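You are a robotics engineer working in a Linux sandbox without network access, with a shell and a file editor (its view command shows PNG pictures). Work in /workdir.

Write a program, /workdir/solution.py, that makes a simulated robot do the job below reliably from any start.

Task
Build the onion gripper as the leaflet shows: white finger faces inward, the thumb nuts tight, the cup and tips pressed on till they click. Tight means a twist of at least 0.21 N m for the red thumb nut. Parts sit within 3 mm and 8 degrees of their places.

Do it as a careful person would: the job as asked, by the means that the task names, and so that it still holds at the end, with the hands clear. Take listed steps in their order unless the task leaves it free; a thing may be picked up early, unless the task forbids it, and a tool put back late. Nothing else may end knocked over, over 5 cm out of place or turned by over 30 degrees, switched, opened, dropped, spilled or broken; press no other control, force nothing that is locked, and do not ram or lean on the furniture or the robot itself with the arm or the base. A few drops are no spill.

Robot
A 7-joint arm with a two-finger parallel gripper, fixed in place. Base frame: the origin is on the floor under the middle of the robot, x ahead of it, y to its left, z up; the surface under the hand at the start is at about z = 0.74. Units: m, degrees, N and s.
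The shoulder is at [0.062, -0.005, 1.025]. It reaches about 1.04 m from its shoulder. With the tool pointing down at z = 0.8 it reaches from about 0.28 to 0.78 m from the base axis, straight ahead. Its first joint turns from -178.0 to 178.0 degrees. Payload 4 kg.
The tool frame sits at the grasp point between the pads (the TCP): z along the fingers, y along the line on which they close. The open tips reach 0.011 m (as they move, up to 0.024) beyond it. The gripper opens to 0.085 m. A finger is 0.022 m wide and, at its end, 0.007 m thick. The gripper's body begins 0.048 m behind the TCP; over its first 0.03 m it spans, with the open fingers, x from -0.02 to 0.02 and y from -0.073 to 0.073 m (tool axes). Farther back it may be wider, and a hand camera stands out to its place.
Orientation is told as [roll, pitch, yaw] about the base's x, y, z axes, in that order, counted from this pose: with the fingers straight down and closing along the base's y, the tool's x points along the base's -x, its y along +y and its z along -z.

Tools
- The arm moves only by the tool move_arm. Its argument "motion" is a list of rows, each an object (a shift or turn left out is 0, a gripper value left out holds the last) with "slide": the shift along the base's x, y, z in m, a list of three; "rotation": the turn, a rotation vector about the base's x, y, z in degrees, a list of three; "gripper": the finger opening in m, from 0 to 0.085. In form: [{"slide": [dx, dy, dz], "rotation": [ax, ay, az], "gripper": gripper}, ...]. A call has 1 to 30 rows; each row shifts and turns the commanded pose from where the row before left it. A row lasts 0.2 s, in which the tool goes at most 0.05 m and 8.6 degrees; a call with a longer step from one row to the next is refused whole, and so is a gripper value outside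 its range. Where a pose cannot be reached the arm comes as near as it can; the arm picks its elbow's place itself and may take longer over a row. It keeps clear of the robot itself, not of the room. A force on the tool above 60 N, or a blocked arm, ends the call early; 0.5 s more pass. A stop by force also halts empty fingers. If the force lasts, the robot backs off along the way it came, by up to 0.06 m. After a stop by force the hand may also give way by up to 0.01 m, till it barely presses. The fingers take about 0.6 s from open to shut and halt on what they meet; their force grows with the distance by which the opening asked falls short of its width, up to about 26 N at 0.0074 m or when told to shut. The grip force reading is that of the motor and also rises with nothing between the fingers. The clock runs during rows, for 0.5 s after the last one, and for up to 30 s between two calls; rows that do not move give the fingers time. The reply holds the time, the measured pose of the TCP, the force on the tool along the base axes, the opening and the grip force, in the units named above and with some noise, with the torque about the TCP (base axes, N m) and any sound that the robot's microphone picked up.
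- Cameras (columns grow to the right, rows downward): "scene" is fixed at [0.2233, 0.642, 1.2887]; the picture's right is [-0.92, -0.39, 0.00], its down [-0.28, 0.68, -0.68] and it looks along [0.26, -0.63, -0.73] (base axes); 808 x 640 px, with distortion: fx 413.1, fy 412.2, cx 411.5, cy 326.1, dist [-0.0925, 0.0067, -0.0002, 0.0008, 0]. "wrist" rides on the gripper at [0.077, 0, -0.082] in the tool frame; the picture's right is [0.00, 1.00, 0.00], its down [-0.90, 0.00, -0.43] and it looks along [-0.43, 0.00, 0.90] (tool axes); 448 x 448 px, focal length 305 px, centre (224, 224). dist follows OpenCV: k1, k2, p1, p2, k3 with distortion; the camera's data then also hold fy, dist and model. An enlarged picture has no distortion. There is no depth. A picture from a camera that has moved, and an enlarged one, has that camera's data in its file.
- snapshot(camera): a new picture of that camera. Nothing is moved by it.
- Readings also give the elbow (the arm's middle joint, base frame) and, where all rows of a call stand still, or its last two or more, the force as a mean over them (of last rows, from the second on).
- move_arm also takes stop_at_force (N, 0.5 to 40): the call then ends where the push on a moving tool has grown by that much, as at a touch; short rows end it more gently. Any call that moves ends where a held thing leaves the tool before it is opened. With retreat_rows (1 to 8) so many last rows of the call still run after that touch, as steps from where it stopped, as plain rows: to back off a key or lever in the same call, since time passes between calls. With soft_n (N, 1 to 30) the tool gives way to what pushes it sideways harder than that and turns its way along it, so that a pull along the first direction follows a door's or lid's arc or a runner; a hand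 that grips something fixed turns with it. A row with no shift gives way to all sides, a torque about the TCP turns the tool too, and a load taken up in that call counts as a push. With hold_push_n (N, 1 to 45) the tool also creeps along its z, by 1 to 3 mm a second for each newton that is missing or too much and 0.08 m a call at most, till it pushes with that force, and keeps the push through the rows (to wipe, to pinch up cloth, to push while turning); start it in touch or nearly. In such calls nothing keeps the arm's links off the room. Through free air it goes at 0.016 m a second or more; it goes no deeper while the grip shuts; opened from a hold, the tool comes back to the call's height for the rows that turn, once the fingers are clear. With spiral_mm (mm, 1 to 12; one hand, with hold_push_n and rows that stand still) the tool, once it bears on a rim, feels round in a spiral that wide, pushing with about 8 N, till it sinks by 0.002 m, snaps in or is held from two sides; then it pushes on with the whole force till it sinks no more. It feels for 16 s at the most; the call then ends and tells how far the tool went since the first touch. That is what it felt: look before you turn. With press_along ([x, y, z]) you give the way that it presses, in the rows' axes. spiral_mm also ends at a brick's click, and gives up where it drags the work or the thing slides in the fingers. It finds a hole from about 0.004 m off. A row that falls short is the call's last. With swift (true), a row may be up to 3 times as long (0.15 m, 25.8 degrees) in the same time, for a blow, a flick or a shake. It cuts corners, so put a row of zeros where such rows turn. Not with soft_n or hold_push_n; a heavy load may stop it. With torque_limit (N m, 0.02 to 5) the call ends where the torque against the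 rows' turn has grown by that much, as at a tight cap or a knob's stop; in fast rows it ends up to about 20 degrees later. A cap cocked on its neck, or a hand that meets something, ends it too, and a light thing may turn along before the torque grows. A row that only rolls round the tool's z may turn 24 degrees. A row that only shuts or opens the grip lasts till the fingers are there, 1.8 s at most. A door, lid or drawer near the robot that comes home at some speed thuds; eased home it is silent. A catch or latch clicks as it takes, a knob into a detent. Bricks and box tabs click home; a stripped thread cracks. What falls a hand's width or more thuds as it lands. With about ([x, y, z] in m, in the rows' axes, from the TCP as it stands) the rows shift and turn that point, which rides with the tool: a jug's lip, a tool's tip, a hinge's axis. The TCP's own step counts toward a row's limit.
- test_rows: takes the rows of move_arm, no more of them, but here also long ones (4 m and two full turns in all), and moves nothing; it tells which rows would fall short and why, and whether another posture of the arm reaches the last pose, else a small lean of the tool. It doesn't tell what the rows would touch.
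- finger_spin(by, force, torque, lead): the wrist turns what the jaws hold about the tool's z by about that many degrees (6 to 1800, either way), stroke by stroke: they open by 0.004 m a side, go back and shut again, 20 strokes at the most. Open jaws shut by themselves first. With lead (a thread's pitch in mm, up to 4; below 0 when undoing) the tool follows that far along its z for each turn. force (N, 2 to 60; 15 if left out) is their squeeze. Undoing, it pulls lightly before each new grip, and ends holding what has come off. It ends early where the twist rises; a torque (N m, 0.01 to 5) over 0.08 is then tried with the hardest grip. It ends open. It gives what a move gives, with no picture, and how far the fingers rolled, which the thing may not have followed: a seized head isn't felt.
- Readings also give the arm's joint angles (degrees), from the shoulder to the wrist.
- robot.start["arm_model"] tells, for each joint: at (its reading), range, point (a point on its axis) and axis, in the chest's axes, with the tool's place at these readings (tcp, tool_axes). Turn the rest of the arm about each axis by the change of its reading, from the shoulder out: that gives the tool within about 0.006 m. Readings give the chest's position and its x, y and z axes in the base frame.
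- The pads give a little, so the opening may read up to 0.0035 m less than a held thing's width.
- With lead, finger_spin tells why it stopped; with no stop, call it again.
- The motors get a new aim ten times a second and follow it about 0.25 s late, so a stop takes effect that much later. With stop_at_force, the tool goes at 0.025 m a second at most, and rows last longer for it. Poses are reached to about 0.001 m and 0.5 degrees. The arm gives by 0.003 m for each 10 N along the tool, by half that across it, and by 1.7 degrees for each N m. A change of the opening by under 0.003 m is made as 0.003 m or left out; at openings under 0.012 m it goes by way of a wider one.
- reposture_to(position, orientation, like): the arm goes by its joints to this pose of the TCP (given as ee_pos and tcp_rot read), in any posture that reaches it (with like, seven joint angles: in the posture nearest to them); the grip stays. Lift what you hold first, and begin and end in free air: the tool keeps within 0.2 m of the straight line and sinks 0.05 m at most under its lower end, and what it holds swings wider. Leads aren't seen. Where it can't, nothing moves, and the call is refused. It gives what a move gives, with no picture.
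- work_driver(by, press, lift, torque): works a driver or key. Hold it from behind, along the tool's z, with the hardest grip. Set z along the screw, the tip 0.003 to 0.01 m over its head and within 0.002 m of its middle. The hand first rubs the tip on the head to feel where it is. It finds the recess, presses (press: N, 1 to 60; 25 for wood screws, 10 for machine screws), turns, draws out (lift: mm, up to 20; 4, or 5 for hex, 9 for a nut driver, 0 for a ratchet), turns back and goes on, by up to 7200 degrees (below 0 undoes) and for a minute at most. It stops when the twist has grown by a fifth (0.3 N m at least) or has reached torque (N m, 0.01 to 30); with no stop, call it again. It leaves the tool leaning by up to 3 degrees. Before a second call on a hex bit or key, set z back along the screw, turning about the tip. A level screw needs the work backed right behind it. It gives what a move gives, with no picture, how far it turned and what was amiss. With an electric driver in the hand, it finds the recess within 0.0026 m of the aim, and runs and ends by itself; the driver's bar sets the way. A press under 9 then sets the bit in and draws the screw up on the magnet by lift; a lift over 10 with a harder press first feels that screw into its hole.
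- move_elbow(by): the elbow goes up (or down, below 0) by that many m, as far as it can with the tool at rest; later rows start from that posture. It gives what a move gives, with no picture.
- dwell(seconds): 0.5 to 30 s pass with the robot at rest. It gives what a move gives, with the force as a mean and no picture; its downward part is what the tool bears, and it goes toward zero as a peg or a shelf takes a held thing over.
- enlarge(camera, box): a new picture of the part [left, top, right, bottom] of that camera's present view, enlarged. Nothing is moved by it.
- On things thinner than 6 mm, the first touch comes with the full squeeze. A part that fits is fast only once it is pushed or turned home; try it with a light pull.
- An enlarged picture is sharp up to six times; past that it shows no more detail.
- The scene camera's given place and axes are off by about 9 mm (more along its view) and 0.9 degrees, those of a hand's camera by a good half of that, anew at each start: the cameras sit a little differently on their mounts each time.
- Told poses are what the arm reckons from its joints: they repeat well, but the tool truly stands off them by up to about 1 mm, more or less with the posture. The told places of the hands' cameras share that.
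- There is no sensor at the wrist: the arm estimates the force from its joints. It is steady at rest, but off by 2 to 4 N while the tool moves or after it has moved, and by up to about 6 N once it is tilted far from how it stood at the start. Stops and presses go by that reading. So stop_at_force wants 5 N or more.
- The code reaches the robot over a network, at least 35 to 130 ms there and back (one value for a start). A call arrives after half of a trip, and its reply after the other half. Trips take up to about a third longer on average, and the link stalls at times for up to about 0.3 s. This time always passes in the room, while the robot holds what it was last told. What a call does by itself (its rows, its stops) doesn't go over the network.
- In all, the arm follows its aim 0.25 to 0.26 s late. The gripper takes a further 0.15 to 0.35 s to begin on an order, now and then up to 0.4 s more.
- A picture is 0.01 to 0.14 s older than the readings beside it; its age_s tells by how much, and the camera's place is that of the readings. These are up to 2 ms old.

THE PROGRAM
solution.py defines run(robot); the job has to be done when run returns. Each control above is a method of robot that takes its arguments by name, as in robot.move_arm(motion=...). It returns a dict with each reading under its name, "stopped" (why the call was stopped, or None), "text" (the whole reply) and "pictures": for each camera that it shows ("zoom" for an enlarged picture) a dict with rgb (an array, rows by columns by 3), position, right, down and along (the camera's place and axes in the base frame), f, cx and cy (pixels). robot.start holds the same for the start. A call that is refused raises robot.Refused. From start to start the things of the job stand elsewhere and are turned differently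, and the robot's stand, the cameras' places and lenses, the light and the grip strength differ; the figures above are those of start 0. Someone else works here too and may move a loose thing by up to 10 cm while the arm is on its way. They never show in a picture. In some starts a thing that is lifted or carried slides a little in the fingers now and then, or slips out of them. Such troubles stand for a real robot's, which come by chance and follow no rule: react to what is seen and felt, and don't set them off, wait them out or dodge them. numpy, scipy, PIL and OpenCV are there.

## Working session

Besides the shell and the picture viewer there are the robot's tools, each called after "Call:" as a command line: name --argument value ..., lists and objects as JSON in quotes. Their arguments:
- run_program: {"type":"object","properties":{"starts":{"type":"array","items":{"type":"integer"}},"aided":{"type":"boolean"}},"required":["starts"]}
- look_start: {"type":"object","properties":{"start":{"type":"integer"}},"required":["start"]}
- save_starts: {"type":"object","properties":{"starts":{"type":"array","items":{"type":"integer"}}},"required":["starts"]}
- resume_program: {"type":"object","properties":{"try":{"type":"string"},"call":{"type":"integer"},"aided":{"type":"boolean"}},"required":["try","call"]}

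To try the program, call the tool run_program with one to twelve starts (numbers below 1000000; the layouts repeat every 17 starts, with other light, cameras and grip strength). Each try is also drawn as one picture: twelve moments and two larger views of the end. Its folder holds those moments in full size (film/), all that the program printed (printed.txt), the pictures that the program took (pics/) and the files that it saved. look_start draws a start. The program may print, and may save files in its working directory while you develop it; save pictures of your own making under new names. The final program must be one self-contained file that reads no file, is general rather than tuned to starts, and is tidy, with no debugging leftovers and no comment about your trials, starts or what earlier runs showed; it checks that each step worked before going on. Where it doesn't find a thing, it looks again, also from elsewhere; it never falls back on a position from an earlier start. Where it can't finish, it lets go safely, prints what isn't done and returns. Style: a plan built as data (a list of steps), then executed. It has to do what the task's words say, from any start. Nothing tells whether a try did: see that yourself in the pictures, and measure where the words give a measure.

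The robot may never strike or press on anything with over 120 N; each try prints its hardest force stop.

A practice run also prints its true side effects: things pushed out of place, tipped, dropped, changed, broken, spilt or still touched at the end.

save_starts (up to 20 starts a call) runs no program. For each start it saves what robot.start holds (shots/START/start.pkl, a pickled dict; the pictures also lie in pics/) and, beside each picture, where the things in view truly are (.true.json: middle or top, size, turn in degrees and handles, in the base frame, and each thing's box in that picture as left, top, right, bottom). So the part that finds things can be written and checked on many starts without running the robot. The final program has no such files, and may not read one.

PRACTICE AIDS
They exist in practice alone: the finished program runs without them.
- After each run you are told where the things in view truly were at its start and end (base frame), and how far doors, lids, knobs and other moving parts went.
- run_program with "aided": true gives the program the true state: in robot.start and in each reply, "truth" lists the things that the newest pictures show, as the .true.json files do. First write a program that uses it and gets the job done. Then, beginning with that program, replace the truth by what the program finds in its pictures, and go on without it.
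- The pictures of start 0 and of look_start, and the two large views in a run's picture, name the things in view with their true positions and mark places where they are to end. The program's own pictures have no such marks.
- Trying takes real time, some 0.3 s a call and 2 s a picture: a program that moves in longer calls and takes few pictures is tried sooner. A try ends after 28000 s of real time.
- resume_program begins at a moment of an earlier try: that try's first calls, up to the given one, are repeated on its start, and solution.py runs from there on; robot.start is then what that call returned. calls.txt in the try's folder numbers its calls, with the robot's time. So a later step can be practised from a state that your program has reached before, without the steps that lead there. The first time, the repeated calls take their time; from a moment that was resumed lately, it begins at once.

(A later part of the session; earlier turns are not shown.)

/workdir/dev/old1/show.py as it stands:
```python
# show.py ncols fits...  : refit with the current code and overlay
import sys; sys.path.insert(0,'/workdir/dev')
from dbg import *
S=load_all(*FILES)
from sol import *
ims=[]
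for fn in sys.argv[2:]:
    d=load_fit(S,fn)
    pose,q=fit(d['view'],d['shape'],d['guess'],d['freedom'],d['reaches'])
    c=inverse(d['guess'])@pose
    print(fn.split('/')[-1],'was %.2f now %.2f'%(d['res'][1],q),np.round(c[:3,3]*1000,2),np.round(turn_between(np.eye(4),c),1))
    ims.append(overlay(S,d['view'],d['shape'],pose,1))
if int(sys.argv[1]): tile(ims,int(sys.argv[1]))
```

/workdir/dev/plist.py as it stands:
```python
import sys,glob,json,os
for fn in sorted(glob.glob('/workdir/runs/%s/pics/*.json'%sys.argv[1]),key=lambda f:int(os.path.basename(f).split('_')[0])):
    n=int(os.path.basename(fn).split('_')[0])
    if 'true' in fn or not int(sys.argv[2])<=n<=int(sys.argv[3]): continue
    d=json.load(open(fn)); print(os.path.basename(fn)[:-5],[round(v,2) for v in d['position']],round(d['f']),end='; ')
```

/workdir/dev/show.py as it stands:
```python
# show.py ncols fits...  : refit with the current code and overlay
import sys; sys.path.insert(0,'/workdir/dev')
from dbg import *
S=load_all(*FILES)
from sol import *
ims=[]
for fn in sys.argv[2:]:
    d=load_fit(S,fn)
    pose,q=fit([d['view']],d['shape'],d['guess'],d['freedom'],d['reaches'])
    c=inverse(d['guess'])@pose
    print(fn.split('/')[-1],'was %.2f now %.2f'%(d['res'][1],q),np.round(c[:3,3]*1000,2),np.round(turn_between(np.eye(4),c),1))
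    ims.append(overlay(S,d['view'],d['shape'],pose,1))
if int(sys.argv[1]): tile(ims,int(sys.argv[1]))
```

```bash
cd /workdir; for d in runs/047*; do echo "== $d $(tail -1 $d/notes.txt | cut -c1-40)"; sed -n '/DROP/,$p' $d/notes.txt | grep "DROP\|SETB\|lay level\|studied plate\|stand up\|Error\|confirm plate.* 0.[6-9]" | cut -c1-130 | head -9; done
```

```text
== runs/047_start34 [572 871s] STATE state12.pkl call 572
[310 393s] DROP plate 0.95 [0.4541 0.2946 0.9096]
[312 396s] SETBACK plate on the plate slipped out of the hand [0.454 0.295 0.909]
[336 423s] studied plate [353.  365.1 765.3] lean 11 95 0.99
[357 449s] SETBACK plate on the plate did not go over the fingers [0.489 0.196 0.86 ]
[377 480s] studied plate [351.6 365.2 765.1] lean 11 95 0.99
[409 529s] confirm plate [-2.02 -0.18 16.94  7.27 -1.35  0.97] 0.55
[412 532s] confirm plate [-2.4  -0.53 16.02 10.13 -3.64  0.73] 0.94
[418 548s] confirm plate [-1.14  1.54 17.68 -0.11  0.84 -0.28] 0.98
[424 564s] confirm plate [-1.47 -0.55 11.93  3.87 -6.43  0.16] 0.97
== runs/047_start35 [361 440s] STATE state12.pkl call 361
[293 348s] DROP plate 0.6 [0.6174 0.232  0.909 ]
[295 350s] SETBACK plate on the plate slipped out of the hand [0.618 0.232 0.909]
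[308 367s] studied plate [634.8 273.4 765. ] lean 13 -28 0.9
[308 367s] lay level [0.635 0.273 0.765] lean 13 tool 7 126 grip 20 -> 216
[333 406s] studied plate [741.4 167.9 761.3] lean 0 0 0.98
[360 439s] confirm plate [ 1.    0.39  0.6  -0.09 -0.05 -0.14] 0.95
== runs/047_start36 [933 1199s] STATE state11.pkl call 933
[354 444s] DROP plate 0.75 [0.6219 0.2862 0.9079]
[356 447s] SETBACK plate on the plate slipped out of the hand [0.622 0.286 0.908]
[469 599s] SETBACK plate on no plate was found [0.541 0.223 1.032]
[586 748s] SETBACK plate on no plate was found [0.54  0.222 1.033]
[701 900s] SETBACK plate on no plate was found [0.541 0.224 1.032]
[713 912s] confirm plate [-0.18 -2.27  0.76] -0.0 0.16
[815 1047s] SETBACK plate on no plate was found [0.541 0.223 1.033]
[932 1196s] SETBACK plate on no plate was found [0.541 0.223 1.033]
== runs/047_start38 [398 497s] STATE state12.pkl call 398
[305 373s] DROP plate 1.3 [0.3987 0.256  0.91  ]
[307 375s] SETBACK plate on the plate slipped out of the hand [0.399 0.256 0.909]
[331 402s] studied plate [388.7 304.4 814. ] lean 52 101 0.96
[338 415s] lay level [0.389 0.304 0.814] lean 52 tool 2 237 grip 50 -> 229
[368 464s] studied plate [701.6 132.7 761. ] lean 0 0 0.85
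[397 496s] confirm plate [ 0.57  0.47  0.72 -0.38  0.16 -0.4 ] 0.94
== runs/047_start39 [364 426s] STATE state12.pkl call 364
[300 360s] DROP plate 0.8 [0.616  0.2801 0.9092]
[302 362s] SETBACK plate on the plate slipped out of the hand [0.616 0.28  0.909]
[330 390s] studied plate [602.6 321.5 862.1] lean 0 0 0.86
[363 425s] confirm plate [-0.18 -0.4   0.84  0.07  0.01  0.62] 0.93
== runs/047_start40 [372 447s] STATE state12.pkl call 372
[287 335s] DROP plate 0.9 [0.4708 0.2657 0.9097]
[289 338s] SETBACK plate on the plate slipped out of the hand [0.471 0.265 0.91 ]
[314 366s] studied plate [470.8 344.3 774.7] lean 14 80 0.94
[314 366s] lay level [0.471 0.344 0.775] lean 14 tool 7 235 grip 20 -> 222
[342 410s] studied plate [776.6 133.9 761.5] lean 0 0 1.0
[371 446s] confirm plate [ 0.31  0.35  1.08  0.04 -0.13  0.28] 0.95
== runs/047_start41 [328 378s] STATE state12.pkl call 328
[278 322s] DROP plate 0.5 [0.7382 0.0902 0.9083]
[280 324s] SETBACK plate on the plate slipped out of the hand [0.739 0.091 0.909]
[294 343s] studied plate [764.9 122.5 757.5] lean 8 136 0.97
[327 376s] confirm plate [ 0.48 -0.37  0.31 -0.28 -0.    0.58] 0.94
== runs/047_start44 [304 379s] STATE state12.pkl call 304
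[295 371s] DROP plate 2.0 [0.574  0.1009 0.9052]
[297 374s] SETBACK plate on the plate slipped out of the hand [0.574 0.1   0.905]
[302 377s] confirm plate [ 0.01 -1.19  0.17] 0.3 0.84
[303 377s] confirm plate [-0.02 -1.31  0.18  0.23 -0.01  0.29] 0.9
== runs/047_start45 [380 466s] STATE state12.pkl call 380
[319 399s] DROP plate 1.8 [0.5819 0.2309 0.9069]
[321 402s] SETBACK plate on the plate slipped out of the hand [0.582 0.232 0.907]
[350 431s] studied plate [598.5 271.9 861.8] lean 0 0 0.88
[379 464s] confirm plate [-0.25  0.22  0.68  0.08  0.09 -0.15] 0.96
== runs/047_start46 [583 776s] STATE state11.pkl call 583
[300 354s] DROP plate 1.0 [0.398  0.3241 0.9091]
[302 356s] SETBACK plate on the plate slipped out of the hand [0.398 0.324 0.909]
[327 387s] studied plate [335.5 357.9 767.8] lean 9 146 0.88
[366 444s] SETBACK plate on the plate did not go over the fingers [0.5   0.253 0.856]
[386 478s] studied plate [335.  358.7 767.3] lean 9 145 0.99
[419 522s] SETBACK plate on the plate did not go over the fingers [0.5   0.253 0.857]
[441 556s] studied plate [333.4 359.1 767.5] lean 9 146 1.0
[467 598s] SETBACK plate on the plate did not go over the fingers [0.5   0.254 0.858]
[488 632s] studied plate [334.4 359.9 768.3] lean 10 151 1.0
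== runs/047_start47 [989 1248s] STATE state11.pkl call 989
[288 338s] DROP plate 1.6 [0.4707 0.2655 0.9092]
[290 341s] SETBACK plate on the plate slipped out of the hand [0.471 0.265 0.91 ]
[426 514s] SETBACK plate on no plate was found [0.471 0.202 1.038]
[437 526s] confirm plate [-0.67 -1.67  0.9 ] 0.8 0.16
[552 669s] studied plate [ 39.  392.7 827.1] lean 34 -168 0.21
[565 691s] studied plate [150.8 241.9 715.7] lean 89 -98 0.0
[586 717s] studied plate [470.3 261.2 776.1] lean 13 175 0.22
[586 717s] SETBACK plate on no plate was found [0.531 0.134 1.034]
[709 878s] SETBACK plate on no plate was found [0.471 0.201 1.038]
== runs/047_start50 [435 574s] STATE state12.pkl call 435
[355 463s] DROP plate 0.7 [0.6321 0.3312 0.9095]
[357 466s] SETBACK plate on the plate slipped out of the hand [0.632 0.332 0.91 ]
[381 493s] studied plate [640.  362.2 848.9] lean 56 -37 0.91
[381 493s] lay level [0.64  0.362 0.849] lean 56 tool 35 149 grip 30 -> 216
[408 537s] studied plate [776.5 200.4 762.9] lean 0 0 0.98
[434 573s] confirm plate [-0.68  0.43  0.12 -0.12 -0.08 -0.02] 0.96
```

```bash
cd /workdir; sed -n '/===== finger 1/,/===== plate on/p' runs/047_start50/notes.txt | grep -v "STATE\|palm\|settled" | cut -c1-150
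```

```text
[179 250s] ===== finger 1 in
[183 254s] watch A finger [501.3 531.1 745. ] -45.1 single [-0.  -0.  -0.2] 1.0
[186 258s] watch B finger [501.3 531.4 746.2] -45.0 single [-0.4 -0.2 -0.7] 0.98
[188 261s] watch C finger [501.2 531.4 745.9] -45.0 single [ 0.   0.2 -0. ] 0.97
[190 263s] gripped finger 0.0204 35.1 lean 4.1
[191 263s] held finger [-0.34  0.22  0.   -0.   -0.    0.56] 0.55 0.0204
[191 263s] SETBACK finger 1 in the finger is not gripped squarely [0.5   0.53  0.832]
[199 272s] guess finger 0.81 [0.502 0.533 0.745]
[207 285s] studied finger [502.4 530.7 790.8] lean 0 0 0.79
[210 294s] watch A finger [501.7 530.9 743.8] -45.2 single [-0.1  0.   0.2] 0.98
[213 299s] watch B finger [501.9 531.  743.5] -45.4 single [-0.3  0.9  3.4] 0.9
[215 302s] watch C finger [501.4 531.1 745.2] -45.0 single [-0.2  0.   0.3] 0.87
[217 304s] gripped finger 0.0161 34.7 lean 0.1
[218 304s] held finger [-0.37 -0.27  0.    0.    0.    0.17] 0.88 0.0161
[224 311s] held finger [-0.07 -0.03 -0.52 -0.    0.72 -0.36] 0.9 0.0161
[228 315s] down [ 0.36  0.64 -0.14] [-1.1  1.3  3.9] False
[231 318s] confirm finger [ 0.07  0.42 -0.76] 0.1 0.94
[231 318s] ===== finger 2 in
[238 327s] watch A finger [457.8 574.7 744.8] -45.2 single [0.  0.  0.1] 1.0
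[241 331s] watch B finger [457.6 575.  746.4] -44.9 single [-0.4 -0.  -0.7] 0.98
[243 334s] watch C finger [457.4 574.9 745.2] -45.0 single [0.2 0.1 0.2] 0.97
[246 337s] gripped finger 0.0204 35.1 lean 8.3
[247 337s] held finger [ 0.04 -0.28  0.    0.    0.    0.28] 0.94 0.0204
[253 343s] held finger [-0.06 -0.09 -0.53 -0.04 -0.   -0.06] 0.74 0.0204
[253 343s]    slid [-0.07 -0.1  -0.7   0.07  0.   -0.06] 0.77
[258 349s] down [-0.01  0.55 -0.12] [-0.2  0.4  5.3] False
[261 351s] confirm finger [0.17 0.34 0.08] -0.4 0.99
[261 351s] ===== finger 3 in
[265 355s] watch A finger [422.3 608.7 745. ] -48.4 single [-0.  -0.  -0.2] 0.99
[268 359s] watch B finger [422.2 608.9 746.4] -48.3 single [-0.4 -0.2 -0.7] 0.98
[270 361s] watch C finger [422.  608.9 745.3] -48.2 single [-0.1  0.2 -0.1] 0.97
[272 363s] gripped finger 0.0204 34.4 lean 8.0
[273 363s] held finger [-0.47  0.67  0.    0.    0.    0.32] 0.93 0.0204
[279 372s] held finger [-0.28 -0.05 -0.43  0.06  0.   -0.06] 0.72 0.0204
[279 372s]    slid [-0.32 -0.13 -1.22  0.14  0.    0.16] 0.71
[286 379s] down [-0.27  0.57 -0.05] [-1.6  0.6  5.3] False
[289 382s] confirm finger [ 0.23 -0.28 -0.  ] -0.2 1.0
[289 382s] ===== finger 4 in
[293 386s] watch A finger [332.1 653.9 745. ] -126.9 single [-0. -0. -0.] 0.9
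[296 390s] watch B finger [331.9 654.  745.4] -126.9 single [-0.3 -0.1 -0.4] 0.82
[298 393s] watch C finger [331.8 654.1 745.2] -126.8 single [-0.2  0.3  0.2] 0.74
[304 398s] gripped finger 0.0161 34.8 lean 8.2
[305 398s] held finger [-0.13 -0.45  0.    0.    0.    0.19] 0.82 0.0161
[311 406s] held finger [ 0.02 -0.07 -0.31  0.    0.23 -0.17] 0.89 0.0161
[318 412s] down [ 0.08  0.43 -0.4 ] [-1.1  0.7  5.8] False
[321 415s] confirm finger [-0.3  -0.36 -0.5 ] -0.1 0.71
[321 415s] ===== plate on
```

```bash
cd /workdir; ls runs/047_start50/fits | sed -n '/^029[0-9]\|^030[0-9]\|^031[0-9]\|^032[01]/p' | tr '\n' ' '; python3 dev/plist.py 047_start50 325 365; python3 dev/show.py 3 runs/047_start50/fits/029[3-8]* runs/047_start50/fits/0305* runs/047_start50/fits/0311* runs/047_start50/fits/0321*
```

```text
0293_078_watch_FINGER.pkl 0296_079_watch_FINGER.pkl 0298_080_watch_FINGER.pkl 0305_081_check_held_FINGER.pkl 0308_082_fit_top_layer_PALM.pkl 0311_083_check_held_FINGER.pkl 0312_084_fit_top_layer_PALM.pkl 0321_085_shown_by_FINGER.pkl 328_wrist [0.37, 0.7, 1.06] 305; 329_zoom [0.37, 0.7, 1.06] 1797; 332_zoom [0.37, 0.7, 0.97] 1119; 334_zoom [0.37, 0.7, 0.93] 746; 341_zoom [0.37, 0.7, 0.93] 758; 344_wrist [0.61, 0.32, 1.06] 305; 347_zoom [0.61, 0.32, 0.98] 758; 348_wrist [0.61, 0.32, 0.98] 305; 358_zoom [0.61, 0.32, 0.99] 1138; 361_zoom [0.8, 0.23, 0.96] 510; 0293_078_watch_FINGER.pkl was 0.90 now 0.90 [ 0.03  0.09 -0.03] [ 0.   0.  -1.1]
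0296_079_watch_FINGER.pkl was 0.82 now 0.81 [ 0.28 -0.32  0.  ] [ 0.   0.  -0.1]
0298_080_watch_FINGER.pkl was 0.74 now 0.74 [-0.05 -0.47  0.04] [ 0.   0.  -0.3]
0305_081_check_held_FINGER.pkl was 0.82 now 0.83 [-0.13 -0.45  0.  ] [0.  0.  0.2]
0311_083_check_held_FINGER.pkl was 0.89 now 0.89 [ 0.02 -0.07 -0.31] [ 0.   0.2 -0.2]
0321_085_shown_by_FINGER.pkl was 0.71 now 0.71 [-0.3  -0.36 -0.51] [ 0.   0.  -0.1]
```

View /workdir/pics/a.png

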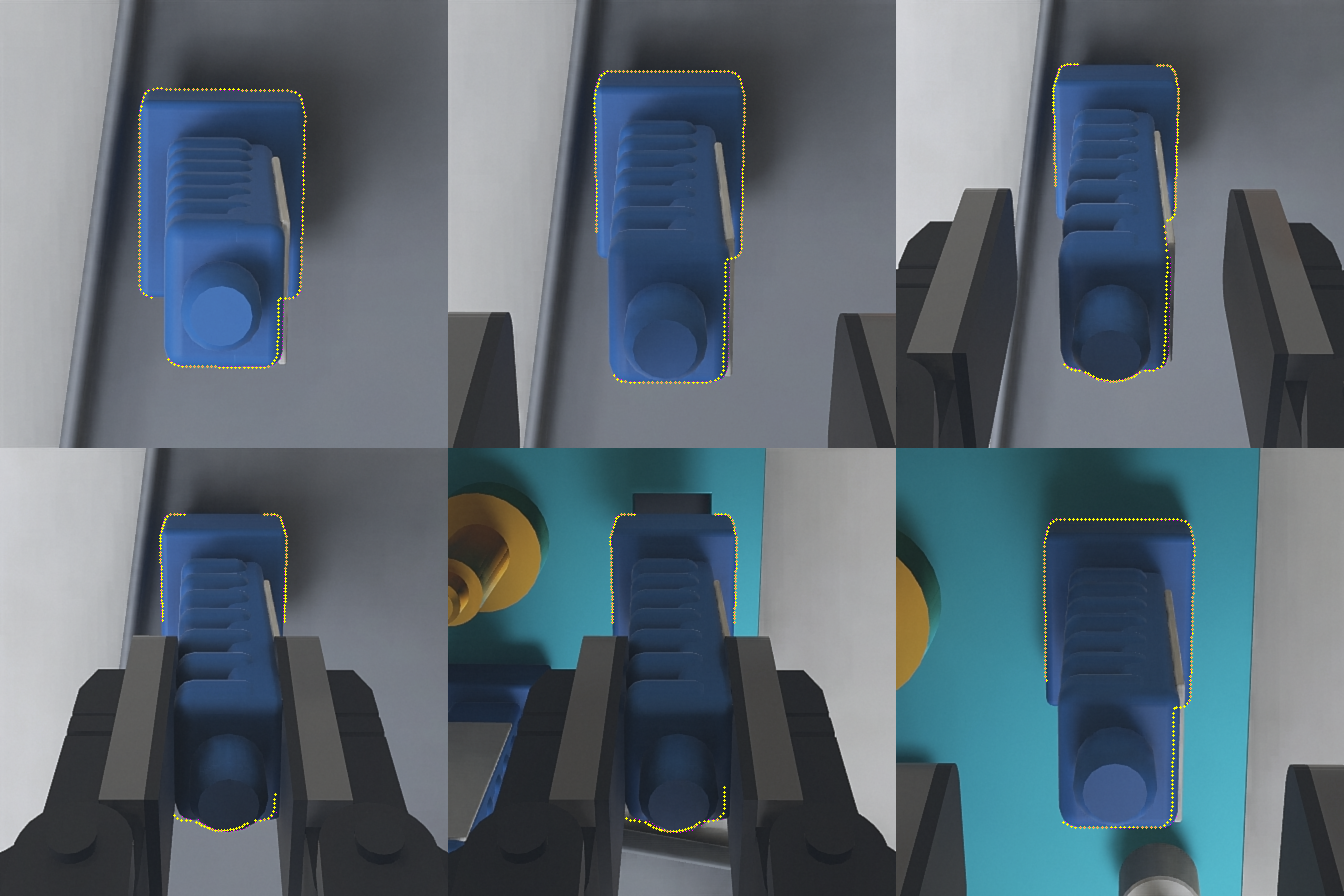

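```bash
cd /workdir; wc -l dev/[a-h]_*.py; cat dev/a_head.py dev/b_shapes.py
```

```text
    85 dev/a_head.py
   125 dev/b_shapes.py
   217 dev/c_vision.py
   172 dev/d_seek.py
   225 dev/e_arm.py
   336 dev/f_bench.py
   136 dev/g_grips.py
   690 dev/h_build.py
  1986 total
"""Builds the onion gripper from its kit, in the order of the leaflet."""
from contextlib import suppress
from copy import copy
from dataclasses import dataclass, field, replace
from itertools import permutations, product

import cv2
import numpy as np
from scipy.ndimage import gaussian_filter1d
from scipy.optimize import least_squares
from scipy.spatial.transform import Rotation

MM = 0.001


# ---------------------------------------------------------------- poses

def turn(x=0.0, y=0.0, z=0.0):
    """The matrix of a rotation vector given in degrees."""
    return cv2.Rodrigues(np.radians([x, y, z]))[0]


def frame(position=(0, 0, 0), rotation=None):
    pose = np.eye(4)
    pose[:3, 3] = position
    if rotation is not None:
        pose[:3, :3] = rotation
    return pose


def standing(x, y, z, yaw=0.0):
    return frame((x, y, z), turn(z=yaw))


def shifted(pose, x=0.0, y=0.0, z=0.0):
    return frame((x, y, z)) @ pose


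def nudged(pose, step):
    """The pose shifted (mm) and turned (degrees) along its own axes."""
    return pose @ frame(np.asarray(step[:3]) * MM, turn(*step[3:]))


def carry(pose, points):
    return np.asarray(points, float) @ pose[:3, :3].T + pose[:3, 3]


def inverse(pose):
    return frame(-pose[:3, 3] @ pose[:3, :3], pose[:3, :3].T)


def turn_between(a, b):
    return Rotation.from_matrix(b[:3, :3] @ a[:3, :3].T).as_rotvec(degrees=True)


def offset(a, b):
    """The nudge that takes pose a to pose b."""
    change = inverse(a) @ b
    return np.append(change[:3, 3] / MM, turn_between(np.eye(4), change))


def yaw_of(pose):
    return np.degrees(np.arctan2(pose[1, 0], pose[0, 0]))


def lean_of(pose):
    return np.degrees(np.arccos(np.clip(pose[2, 2], -1, 1)))


def bearing(point):
    return np.degrees(np.arctan2(point[1], point[0]))


def heading(angle):
    return np.array([np.cos(np.radians(angle)), np.sin(np.radians(angle)), 0.0])


def wrap(angle, period=360.0):
    return (angle + period / 2) % period - period / 2


def apart(a, b):
    """The level distance between two poses."""
    return float(np.linalg.norm(a[:2, 3] - b[:2, 3]))


# ---------------------------------------------------------------- the kit (mm)

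def circle(radius, z, x=0.0, y=0.0, count=32):
    a = np.linspace(0, 2 * np.pi, count, endpoint=False)
    return np.stack([x + radius * np.cos(a), y + radius * np.sin(a), np.full(count, z)], 1) * MM


def oblong(length, width, z, x=0.0, y=0.0, corner=0.05):
    a = np.radians(np.add.outer([0, 90, 180, 270], np.linspace(0, 90, 5))).ravel()
    sx, sy = np.repeat([1, -1, -1, 1], 5), np.repeat([1, 1, -1, -1], 5)
    return np.stack([x + sx * (length / 2 - corner) + corner * np.cos(a),
                     y + sy * (width / 2 - corner) + corner * np.sin(a), np.full(20, z)], 1) * MM


def lathe(*profile):
    return np.vstack([circle(radius, z) for radius, z in profile])


def block(length, width, bottom, top, corner):
    return np.vstack([oblong(length, width, z, corner=corner) for z in (bottom, top)])


def fourfold(points):
    return [points @ turn(z=a).T for a in (0, 90, 180, 270)]


@dataclass
class Shape:
    """A part's look: convex solids, the rims of its holes and patches of another colour.

    Holes and rims face up, but for those at the foot.
    `rings` (weight, height, inner and outer radius) tell where its colour shows and where it doesn't.
    """
    colour: str
    solids: list
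    rings: list
    holes: list = field(default_factory=list)
    patches: list = field(default_factory=list)
    rims: list = field(default_factory=list)
    mirrors: bool = False
    above: float = -1             # what lies below this height is hidden


@dataclass(eq=False)
class Kind:
    """A kind of part. Lengths are in mm, heights are counted from its foot."""
    name: str
    count: int
    shape: Shape
    height: float
    radius: float                 # of its footprint, round the rectangle `half`
    half: tuple = (0, 0)
    period: float = 0             # it looks the same after a turn by this angle; 0: round
    width: float = 0              # between the pads
    tips: float = 0               # the height of the fingertips in the grip
    waist: tuple = (0, 0)         # where it may be gripped from the side
    rights: float = 0             # let go at this lean, it still drops onto its foot


PALM = Kind('palm', 1, Shape(
    'teal', [oblong(150, 150, 36, corner=8)], [(0.5, 36, 18, 34), (0.5, 36, 66, 74), (-1, 36, 110, 120)],
    fourfold(oblong(21, 27, 36, x=50)) + [circle(8.5, 36)]), 36, 8, (67, 67), 90)
STEM = Kind('stem', 1, Shape(
    'brass', [lathe((6.5, 0), (7.5, 1), (7.5, 12)), lathe((16, 12), (16, 26)), lathe((8, 26), (8, 54)),
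              lathe((5, 54), (5, 60.8), (3.8, 62))],
    [(0.7, 24, 9, 14), (0.3, 54, 0, 6), (-0.7, 20, 22, 26)],
    rims=[circle(16, 26), circle(8, 54), circle(3.8, 62), circle(6.5, 0)], mirrors=True),
    62, 16, width=16, tips=39, waist=(43, 54), rights=6)
SLEEVE = Kind('sleeve', 4, Shape(
    'white', [lathe((8, 0.3), (8, 14))], [(1, 14, 4.5, 7), (-0.5, 14, 0, 2.5), (-0.5, 12, 11, 14)],
    patches=[circle(8.2, 14)], rims=[circle(radius, z) for radius in (7.6, 3.52) for z in (0, 14)], mirrors=True),
    14, 8, width=16, tips=3.5, waist=(0, 14), rights=30)
FINGER = Kind('finger', 4, Shape(
    'blue', [block(25, 19, 0, 12, 1), np.vstack([block(32, 26, 13, 25, 2), block(30, 24, 12, 26, 1)]),
             np.vstack([oblong(21.6, 16.6, 26, corner=2), oblong(19.4, 14.4, 84.5, corner=2),
                        oblong(17.4, 12.4, 85.5, corner=1)]), lathe((5, 85), (5, 92.8), (3.8, 94))],
    [(0.6, 24, 9, 13), (0.4, 88, 0, 6), (-0.7, 20, 25, 29)],
    patches=[np.vstack([oblong(19, 1, 38, y=-9), oblong(19, 1, 84, y=-8)])]),
    94, 3, (13, 10), 180, width=20, tips=62, waist=(50, 66))
PLATE = Kind('plate', 1, Shape(
    'grey', [oblong(150, 150, 6, corner=8)], [(1, 6, 15, 36), (-1, 6, 0, 9)],
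    rims=fourfold(oblong(19.6, 24.6, 6, x=50)) + fourfold(circle(3.75, 6, 58, 58)) + [circle(11.75, 6)],
    mirrors=True),
    6, 8, (67, 67), 90, width=63.25, tips=-5)
NUT = Kind('nut', 4, Shape(
    'red', [lathe((8, 0), (8, 4)), lathe((13.55, 4), (13.55, 16))], [(1, 16, 5, 12), (-0.7, 12, 19, 23)],
    [circle(3.3, 16), circle(3.3, 0)], rims=[circle(8, 0)]),
    16, 14, width=27, tips=5, waist=(4, 16), rights=20)
CUP = Kind('cup', 1, Shape(
    'green', [lathe((13.1, 0), (13.1, 9)), lathe((12.5, 10), (16.5, 13.6), (12.5, 17)),
              lathe((12.5, 17.3), (16.5, 20.8), (12.5, 24.3)), lathe((12.5, 23.5), (17.5, 29), (17.5, 29.5))],
    [(1, 27, 0, 14), (-0.7, 22, 23, 27)], [circle(5.5, 0)], rims=[circle(13.1, 0)]),
    30, 17.5, width=35, tips=8, waist=(12, 29), rights=20)
TIP = Kind('tip', 4, Shape(
    'orange', [lathe((11.6, 0), (11.6, 15.5), (10.8, 18.5), (9.2, 21), (5.5, 23), (1, 23.8))],
    [(1, 14, 0, 10), (-0.7, 12, 16, 20)], [circle(5.4, 0)]),
    24, 11.6, width=23, tips=6, waist=(0, 16), rights=30)

STUD = Kind('stud', 4, Shape(
    'grey', [lathe((3, 36), (3, 67.2), (2.2, 68))], [], rims=[circle(2.2, 68)], mirrors=True, above=57), 68, 3)
PALM_LIT = replace(PALM.shape, solids=[block(150, 150, 24, 36, 8)])     # its look where the light falls on its side
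STEM_TOP = replace(STEM, shape=replace(STEM.shape, solids=STEM.shape.solids[2:], above=34))
FINGER_TOP = replace(FINGER, shape=replace(FINGER.shape, solids=FINGER.shape.solids[2:], rims=[circle(3.8, 94)],
                                           above=45))
KINDS = (STEM, SLEEVE, FINGER, PLATE, NUT, CUP, TIP)
CORNERS = [(58, 58), (-58, 58), (-58, -58), (58, -58)]

TRAY_FLOOR = 4 * MM               # above the table
TRAY_RIM = 10 * MM
RAIL_TOP = 18 * MM


@dataclass(eq=False)
class Thing:
    kind: Kind
    pose: np.ndarray
    studied: list = ()            # close views of it from three sides, if it has had them

    def middle(self):
        return carry(self.pose, [0, 0, self.kind.height * MM / 2])

    def points(self):
        return carry(self.pose, np.vstack(self.kind.shape.solids))
```

```bash
cd /workdir; cat dev/c_vision.py
```

```text
# ---------------------------------------------------------------- pictures

HUES = {'teal': (182, 17, 0.25), 'blue': (215, 16, 0.40), 'green': (135, 25, 0.28),
        'red': (357, 14, 0.40), 'orange': (24, 16, 0.42), 'brass': (43, 19, 0.35)}
HAZE = 0.09                       # the grey that lies over a picture's shadows
SIDE, HOLE, RIM = range(3)
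EDGE_WEIGHT = 0.1                 # neighbouring points of an edge share their errors


def likeness(rgb, colour):
    """How well each pixel has that colour, from 0 to 1."""
    hsv = cv2.cvtColor(np.ascontiguousarray(rgb, np.float32), cv2.COLOR_RGB2HSV)
    hue, saturation, value = hsv[..., 0], hsv[..., 1], hsv[..., 2]
    if colour not in HUES:
        return np.clip((0.42 - saturation) / 0.1, 0, 1) * np.clip((value - 0.25) / 0.1, 0, 1)
    middle, spread, pale = HUES[colour]
    saturation = saturation * value / np.maximum(value - HAZE, 0.05)
    return (np.clip((spread - np.abs(wrap(hue - middle))) / 8 + 0.5, 0, 1)
            * np.clip((saturation - pale) / 0.16 + 0.5, 0, 1) * np.clip((value - 0.1) / 0.06, 0, 1))


class View:
    """A picture with its camera; `mount` corrects the camera's told pose."""

    def __init__(self, picture, mount=np.eye(4), balance=(1.0, 1.0, 1.0)):
        axes = np.stack([picture['right'], picture['down'], picture['along']], 1)
        self.told = frame(picture['position'], Rotation.from_matrix(axes).as_matrix())
        self.pose = self.told @ mount
        self.f, self.centre = picture['f'], np.array([picture['cx'], picture['cy']])
        rgb = np.asarray(picture['rgb'], np.float32) / 255 * np.float32(balance)
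        if picture.get('dist') is not None:
            lens = np.array([[self.f, 0, self.centre[0]], [0, picture.get('fy', self.f), self.centre[1]], [0, 0, 1]])
            rgb = cv2.undistort(rgb, lens, np.asarray(picture['dist'], float))
        self.rgb = rgb
        self.size = np.array(rgb.shape[1::-1])
        self.open = np.pad(np.ones(self.size[::-1] - 10, np.uint8), 5)

    def behind(self, solids):
        """This view without what the solids hide."""
        view = copy(self)
        view.open = self.open.copy()
        for solid in solids:
            corners = cv2.convexHull(np.clip(self.project(solid), -5000, 5000).astype(np.int32))
            cv2.fillConvexPoly(view.open, corners, 0)
            cv2.polylines(view.open, [corners], True, 0, 6)
        return view

    def shows(self, pixels):
        column, row = np.clip(pixels, 0, self.size - 1).astype(int).T
        return self.open[row, column] > 0

    def project(self, points, pose=None):
        local = carry(inverse(self.pose if pose is None else pose), points)
        return self.f * local[..., :2] / np.maximum(local[..., 2:], 1e-3) + self.centre

    def on_level(self, pixel, z):
        ray = self.pose[:3, :3] @ np.append((np.asarray(pixel) - self.centre) / self.f, 1)
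        return self.pose[:3, 3] + ray * (z - self.pose[2, 3]) / min(ray[2], -1e-3)

    def pixels_per_mm(self, point):
        return self.f * MM / max(carry(inverse(self.pose), point)[2], 0.02)

    def inside(self, pixels, margin=0):
        return np.all((pixels > margin) & (pixels < self.size - margin), axis=-1)

    def from_above(self, image, corner, cell, count):
        """The image as a map of count by count level cells (mm), which begins at the corner."""
        lens = np.array([[self.f, 0, self.centre[0] - 0.5], [0, self.f, self.centre[1] - 0.5], [0, 0, 1]])
        grid = np.column_stack([[cell * MM, 0, 0, 0], [0, cell * MM, 0, 0], np.append(corner, 1)])
        return cv2.warpPerspective(image, lens @ inverse(self.pose)[:3] @ grid, (count, count),
                                   flags=cv2.INTER_LINEAR | cv2.WARP_INVERSE_MAP)

    def sample(self, pixels, image=None):
        grid = (np.asarray(pixels) - 0.5).astype(np.float32)
        return cv2.remap(self.rgb if image is None else image, grid[..., 0], grid[..., 1], cv2.INTER_LINEAR)


def depth_in(polygon, pixels):
    """How far each pixel lies within a convex polygon (below 0: outside)."""
    sides = np.diff(polygon, axis=0, append=polygon[:1])
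    inward = sides[:, ::-1] * [-1, 1] / (np.hypot(*sides.T)[:, None] + 1e-9)
    return (pixels @ inward.T - np.sum(inward * polygon, 1)).min(1)


def hull_of(view, pose, points):
    pixels = view.project(carry(pose, points))
    order = cv2.convexHull(pixels.astype(np.float32), returnPoints=False).ravel()
    return points[order], pixels[order]


def outline(view, shape, pose):
    """Points on the part's visible edges, their outward normals in the picture, and the sort of each edge."""
    eye = carry(inverse(pose), view.pose[:3, 3])

    def hulls(figures):
        """Their outlines; a flat figure is left out unless it faces the camera."""
        return [hull_of(view, pose, figure) for figure in figures if np.ptp(figure[:, 2]) > 0
                or (eye[2] - figure[0, 2]) * (1 if figure[0, 2] else -1) > 0.2 * np.linalg.norm(eye)]

    solids = hulls(shape.solids)
    loops = ([(SIDE, *solid) for solid in solids] + [(HOLE, *hole) for hole in hulls(shape.holes)]
             + [(RIM, *rim) for rim in hulls(shape.rims)])
    patches = [hull_of(view, pose, patch)[1] for patch in shape.patches]
    found = [(np.zeros((0, 3)), np.zeros((0, 2)), np.zeros(0))]
    for k, (sort, corners, pixels) in enumerate(loops):
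        following = np.arange(1, len(pixels) + 1) % len(pixels)
        sides = pixels[following] - pixels
        lengths = np.hypot(*sides.T) + 1e-9
        ends = np.cumsum(lengths)
        count = int(min(max(ends[-1] / 3, 12), 160))
        along = (np.arange(count) + 0.5) * ends[-1] / count
        side = np.searchsorted(ends, along)
        share = 1 - (ends[side] - along) / lengths[side]
        points = corners[side] + share[:, None] * (corners[following] - corners)[side]
        at = view.project(carry(pose, points))
        normals = sides[side, ::-1] * [1, -1] / lengths[side, None] * (-1 if sort == HOLE else 1)
        keep = view.shows(at) & (points[:, 2] > shape.above * MM)
        for j, (others, other) in enumerate(solids):
            if (sort == SIDE and j != k) or (sort == RIM and 0 < corners[0, 2] < others[:, 2].max() - 1e-4):
                keep &= depth_in(other, at) < -1
        for patch in patches if sort == SIDE else ():
            keep &= depth_in(patch, at) < -3
        found.append((points[keep], normals[keep], np.full(keep.sum(), sort)))
    return [np.concatenate(column) for column in zip(*found)]


def find_edges(view, shape, pose, reach):
    """The picture's edges within `reach` mm of the outline: model points, normals, pixels, points tried."""
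    points, normals, sort = outline(view, shape, pose)
    if not len(points):
        return points, normals, normals, 0
    at, sort = view.project(carry(pose, points)), sort[:, None]
    span = max(2.0, reach * view.pixels_per_mm(pose[:3, 3]))
    steps = np.arange(-np.ceil(span) - 4, np.ceil(span) + 4.1, 0.5)
    line = at[:, None] + steps[:, None] * normals[:, None]
    across = normals[:, None, ::-1] * [1, -1]
    profile = sum(view.sample(line + k * across) for k in (-1, 0, 1)) / 3
    slope = gaussian_filter1d(profile, 1.8, axis=1, order=1)
    strength, gate = np.linalg.norm(slope, axis=2), 1.0
    if not shape.mirrors:
        like = likeness(profile, shape.colour)
        darkening = np.maximum(-slope.mean(2), 0) * 1.7
        strength = np.where(sort == HOLE, darkening, strength)
        gate = np.roll(like, 7, 1) * np.where(sort == SIDE, 1 - np.roll(like, -7, 1), 1)
    peak = (strength >= np.roll(strength, 1, 1)) & (strength > np.roll(strength, -1, 1))
    score = strength * gate * peak * (np.abs(steps) <= span) * view.inside(line, 2)
    best = np.clip((score * (1 - 0.4 * np.abs(steps) / span)).argmax(1), 1, len(steps) - 2)
    rows = np.arange(len(at))
    before, top, after = (strength[rows, best + k] for k in (-1, 0, 1))
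    shift = steps[best] + 0.25 * np.clip((before - after) / (before - 2 * top + after - 1e-9), -1, 1)
    good = score[rows, best] > 0.006
    return points[good], normals[good], (at + shift[:, None] * normals)[good], len(at)


def misfit(view, edges, pose, camera=None):
    """How far (mm) each found edge lies from the outline of the part at that pose."""
    points, normals, pixels, _ = edges
    gap = np.sum((view.project(carry(pose, points), camera) - pixels) * normals, 1)
    return gap / view.pixels_per_mm(pose[:3, 3])


def misfit_slopes(view, edges, pose):
    """How the misfit changes as the part is nudged."""
    points, normals, _, _ = edges
    relative = inverse(view.pose) @ pose
    local = carry(relative, points)
    pull = np.column_stack([normals, -np.sum(normals * local[:, :2], 1) / local[:, 2]]) * view.f / local[:, 2:]
    pull = pull @ relative[:3, :3] / view.pixels_per_mm(pose[:3, 3])
    return np.hstack([pull * MM, np.radians(np.cross(points, pull))])


def soften(residuals, scale):
    """Residuals reshaped so that their squares follow a Cauchy loss."""
    return np.sign(residuals) * np.sqrt(np.log1p((residuals / scale) ** 2))


def solve_pose(sights, guess, freedom, scale=0.25, start=None):
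    """The pose that best fits the edges found in some views.

    `freedom` tells how far each of the pose's six values may plausibly be off; 0 holds it fixed.
    """
    freedom = np.asarray(freedom, float)
    free = freedom > 0
    values = offset(guess, guess if start is None else start) * free
    for _ in range(8):
        pose = nudged(guess, values)
        gaps = np.concatenate([misfit(view, edges, pose) for view, edges in sights])
        slopes = np.vstack([misfit_slopes(view, edges, pose) for view, edges in sights])[:, free]
        weighted = slopes.T * EDGE_WEIGHT / (scale ** 2 + gaps ** 2)
        step = np.linalg.solve(weighted @ slopes + np.diag(freedom[free] ** -2),
                               weighted @ gaps + values[free] / freedom[free] ** 2)
        values[free] -= step
        if np.abs(step).max() < 0.02:
            break
    return nudged(guess, values)


def fit(views, shape, guess, freedom, reaches=(3.0, 1.5, 0.8)):
    """Fits a pose to the pictures' edges; returns it with the share of the outline that agrees."""
    pose = guess
    for reach in reaches:
        sights = [(view, find_edges(view, shape, pose, reach)) for view in views]
        if sum(len(edges[0]) for _, edges in sights) < 12:
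            return guess, 0.0
        pose = solve_pose(sights, guess, freedom, reach / 3, pose)
    agreeing = sum(np.sum(np.abs(misfit(view, edges, pose)) < max(0.5, 1 / view.pixels_per_mm(pose[:3, 3])))
                   for view, edges in sights)
    return pose, agreeing / sum(edges[3] for _, edges in sights)


def best_of(fits):
    return max(fits, key=lambda result: result[1])


def best_fit(views, shape, guesses, freedom, reaches):
    return best_of(fit(views, shape, guess, freedom, reaches) for guess in guesses)
```

```bash
cd /workdir; cat dev/d_seek.py
```

```text
# ---------------------------------------------------------------- finding parts

def evidence(view, colour):
    """A picture that is high where the colour shows; for white and grey, the brightness."""
    if colour in HUES:
        return likeness(view.rgb, colour)
    bright = view.rgb.mean(2) / np.percentile(view.rgb.mean(2), 90)
    return (bright * (0.3 + 0.7 * likeness(view.rgb, colour))).astype(np.float32)


def likely_places(view, kind, level, centre, radius):
    """The places on that level, near the centre, where the part's colour pattern shows; the best first."""
    cell = {PALM: 3.0, PLATE: 3.0, SLEEVE: 1.25}.get(kind, 2.0)
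    count = int((radius / MM + kind.shape.rings[-1][3]) / cell)
    corner = np.asarray(centre) - count * cell * MM

    def from_above(image, height):
        return view.from_above(image, np.append(corner, level + height * MM), cell, 2 * count + 1)

    image, score = evidence(view, kind.shape.colour), 0
    for weight, height, inner, outer in kind.shape.rings:
        span = np.arange(-int(outer / cell), int(outer / cell) + 1) * cell
        ring = np.hypot(*np.meshgrid(span, span))
        ring = ((ring >= inner) & (ring <= outer)).astype(np.float32)
        score = score + weight * cv2.filter2D(from_above(image, height), -1, ring / ring.sum())
    score = cv2.GaussianBlur(score, (0, 0), 1.5 / cell) * from_above(view.open, kind.height / 2)
    peaks = score == cv2.dilate(score, np.ones((int(15 / cell) | 1,) * 2, np.uint8))
    rows, columns = np.nonzero(peaks & (score > (0.4 if kind.shape.colour in HUES else 0.1)))
    places = (corner + np.column_stack([columns, rows]) * cell * MM)[np.argsort(-score[rows, columns])]
    return places[np.linalg.norm(places - centre, axis=1) < radius][:kind.count + 6]


def square_yaw(view, kind, place):
    """The yaw of the palm or the plate, from the four openings round its middle."""
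    angles = np.radians(np.arange(0, 360, 3))
    ring = np.stack([circle(radius, kind.height, count=120) for radius in (46, 50, 54)])
    values = view.sample(view.project(carry(place, ring)), evidence(view, kind.shape.colour)).mean(0)
    return np.degrees(np.angle(-np.sum(values * np.exp(4j * angles)))) / 4


def square_guesses(view, kind, near, radius):
    """Poses that the palm or the plate may have within the radius of a pose, each with the yaw nearest to that."""
    places = [standing(x, y, near[2, 3]) for x, y in likely_places(view, kind, near[2, 3], near[:2, 3], radius)[:3]]
    return [place @ standing(0, 0, 0, yaw_of(near) + wrap(square_yaw(view, kind, place) - yaw_of(near), 90))
            for place in places]


def face_shows(view, pose):
    """Above 0 if the picture bears out the finger's white face at its -y side, below 0 if at the other."""
    grid = np.stack([[(x, 0, z) for x in (-6, -3, 0, 3, 6)] for z in (48, 55, 62, 69, 76)]).astype(float)
    ray = carry(inverse(pose), view.pose[:3, 3]) - [0, 0, 0.06]
    side = np.sign(ray[1])
    pixels = view.project(carry(pose, (grid + [0, side * 8.5, 0]) * MM))
    blue = likeness(view.sample(pixels), 'blue').mean()
    return side * (2 * blue - 1) * abs(ray[1]) / np.linalg.norm(ray)


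def face_forward(views, pose):
    """The finger's pose, turned round if its white face is at the other side."""
    return pose if sum(face_shows(view, pose) for view in views) >= 0 else nudged(pose, [0, 0, 0, 0, 0, 180])


def seek(view, kind, level, centre, radius, hints=()):
    """All parts of a kind that stand on about that level, near the centre; the hints are places worth a try."""
    found = []
    freedom = [8, 8, 1, 0, 0, 15 if kind.period else 0]
    for x, y in (*likely_places(view, kind, level, centre, radius), *hints):
        place = standing(x, y, level)
        if any(apart(place, thing.pose) < (2 * kind.radius + kind.half[1]) * MM for thing in found):
            continue
        yaws = {0: [0], 180: range(0, 180, 30)}.get(kind.period) or [square_yaw(view, kind, place)]
        pose, agreement = best_fit([view], kind.shape, [standing(x, y, level, yaw) for yaw in yaws], freedom, (5, 2.5, 1.5))
        if kind is FINGER:
            pose, agreement = fit([view], kind.shape, face_forward([view], pose), freedom, (2, 1.2))
        if agreement > 0.6:
            found.append(Thing(kind, pose))
    return found


def resting(kind, rotation, middle, level):
    """The part's pose with that rotation, its middle over the point and its lowest point on the level."""
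    lowest = (np.vstack(kind.shape.solids) @ rotation[2]).min()
    return frame(np.append(middle - rotation[:2, 2] * kind.height * MM / 2, level - lowest), rotation)


def lying_guesses(view, kind, level, centre, radius):
    """For each way that the part may lie, the pose near the centre that covers its colour best, with a score."""
    cell, span = 1.5, int((kind.height / 2 + 24) / 1.5)
    count = int(radius / MM / cell) + span
    corner = np.append(centre - count * cell * MM, level + 0.012)
    image = evidence(view, kind.shape.colour)
    shown = view.from_above(view.open.astype(np.float32), corner, cell, 2 * count + 1)
    image = view.from_above(image, corner, cell, 2 * count + 1) * shown
    within = np.hypot(*(np.indices(image.shape) - count)) * cell * MM < radius
    lying = [turn(z=yaw) @ turn(y=90) @ turn(z=roll)
             for roll in ((0, 90) if kind.period else (0,)) for yaw in range(0, 360, 15)]
    upright = [turn(z=yaw) for yaw in range(0, kind.period or 1, 30)] + [turn(y=180)]
    guesses = []
    for rotation in lying + upright:
        stamp = np.zeros((2 * span + 1,) * 2, np.uint8)
        for solid in kind.shape.solids:
            corners = carry(resting(kind, rotation, np.zeros(2), 0), solid)[:, :2] / MM / cell + span
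            cv2.fillConvexPoly(stamp, cv2.convexHull(np.round(corners).astype(np.int32)), 1)
        round_it = cv2.dilate(stamp, np.ones((11, 11))) - cv2.dilate(stamp, np.ones((5, 5)))
        inside, outside = (cv2.filter2D(image, -1, part / part.sum()) for part in (stamp, round_it))
        if kind.shape.colour not in HUES:
            seen = cv2.filter2D(shown, -1, round_it / round_it.sum())
            outside = np.where(seen > 0.5, outside / (seen + 1e-6), 1)
        score = (inside - outside) * within
        row, column = np.unravel_index(score.argmax(), score.shape)
        guesses.append((score.max(), resting(kind, rotation, corner[:2] + np.array([column, row]) * cell * MM, level)))
    return sorted(guesses, key=lambda guess: -guess[0])


def holed_faces(view):
    """For each plain face in the picture that has some holes, the middles of those; the largest first."""
    smooth = cv2.GaussianBlur(view.rgb, (0, 0), 1.0)
    slope = cv2.morphologyEx(smooth, cv2.MORPH_GRADIENT, np.ones((3, 3))).max(2) / (smooth.max(2) + 0.1)
    for limit in (0.025, 0.05, 0.1):
        figures, family = cv2.findContours((slope < limit).astype(np.uint8), cv2.RETR_CCOMP, cv2.CHAIN_APPROX_SIMPLE)
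        faces = {}
        for figure, (*_, parent) in zip(figures, family[0]):
            middle, sides, _ = cv2.minAreaRect(figure)
            if parent >= 0 and min(sides) > 4 and max(sides) < 0.2 * view.f:
                faces.setdefault(parent, []).append((-sides[0] * sides[1], *middle))
        yield from (np.array(sorted(holes))[:, 1:] + 0.5 for holes in faces.values() if len(holes) > 2)


def faces_camera(view, pose):
    eye = carry(inverse(pose), view.pose[:3, 3])
    return eye[2] > 0.3 * np.linalg.norm(eye)


def plate_guesses(view, level):
    """Poses of the plate, however it lies or leans, that match holes in the picture; the best first."""
    holes = np.array([rim.mean(0) for rim in PLATE.shape.rims])
    lens = np.array([[view.f, 0, view.centre[0]], [0, view.f, view.centre[1]], [0, 0, 1]])
    poses = []
    for spots in holed_faces(view):
        for three in permutations(spots[:8], 3):
            _, turns, places = cv2.solveP3P(holes[[8, 0, 1]], np.array(three), lens, None, cv2.SOLVEPNP_AP3P)
            for rotation, place in zip(turns, places):
                pose = view.pose @ frame(place.ravel(), cv2.Rodrigues(rotation)[0])
                if pose[2, 2] > 0 and -0.03 < pose[2, 3] - level < 0.16 and faces_camera(view, pose):
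                    gaps = np.linalg.norm(view.project(carry(pose, holes))[:, None] - spots[:16], axis=2).min(1)
                    poses.append((np.minimum(gaps / view.pixels_per_mm(pose[:3, 3]), 7).sum(), pose))
    distinct = []
    for _, pose in sorted(poses, key=lambda guess: guess[0]):
        if len(distinct) < 12 and all(np.abs(pose[:3, 2:] - old[:3, 2:]).max(0) @ [1, 20] > 0.2 for old in distinct):
            distinct.append(pose)
    fits = [fit([view], PLATE.shape, pose, [8, 8, 20, 15, 15, 10], (8, 4, 2)) for pose in distinct]
    return [pose for pose, agreement in sorted(fits, key=lambda result: -result[1])
            if agreement > 0.5 and faces_camera(view, pose)]


def fit_lying(views, kind, guesses):
    """The part's pose, however it lies, from the guess that fits best; with the agreement."""
    freedom = [8, 8, 8, 20, 20, 20 if kind.period else 0]
    for reaches, keep in (((7, 4), 8), ((3, 1.5, 0.8), 1)):
        fits = [fit(views, kind.shape, guess, freedom, reaches) for guess in guesses]
        fits = sorted(fits, key=lambda result: -result[1])[:keep]
        guesses = [pose for pose, _ in fits]
    pose, agreement = fits[0]
    if kind is SLEEVE and lean_of(pose) > 90:
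        pose = nudged(pose, [0, 0, kind.height, 180, 0, 0])
    if lean_of(pose) < 12:
        upright, as_good = fit(views, kind.shape, standing(*pose[:3, 3], yaw_of(pose)), np.multiply(freedom, [1, 1, 1, 0, 0, 1]))
        if as_good > agreement - 0.1:
            return (face_forward(views, upright) if kind is FINGER else upright), as_good
    return pose, agreement
```

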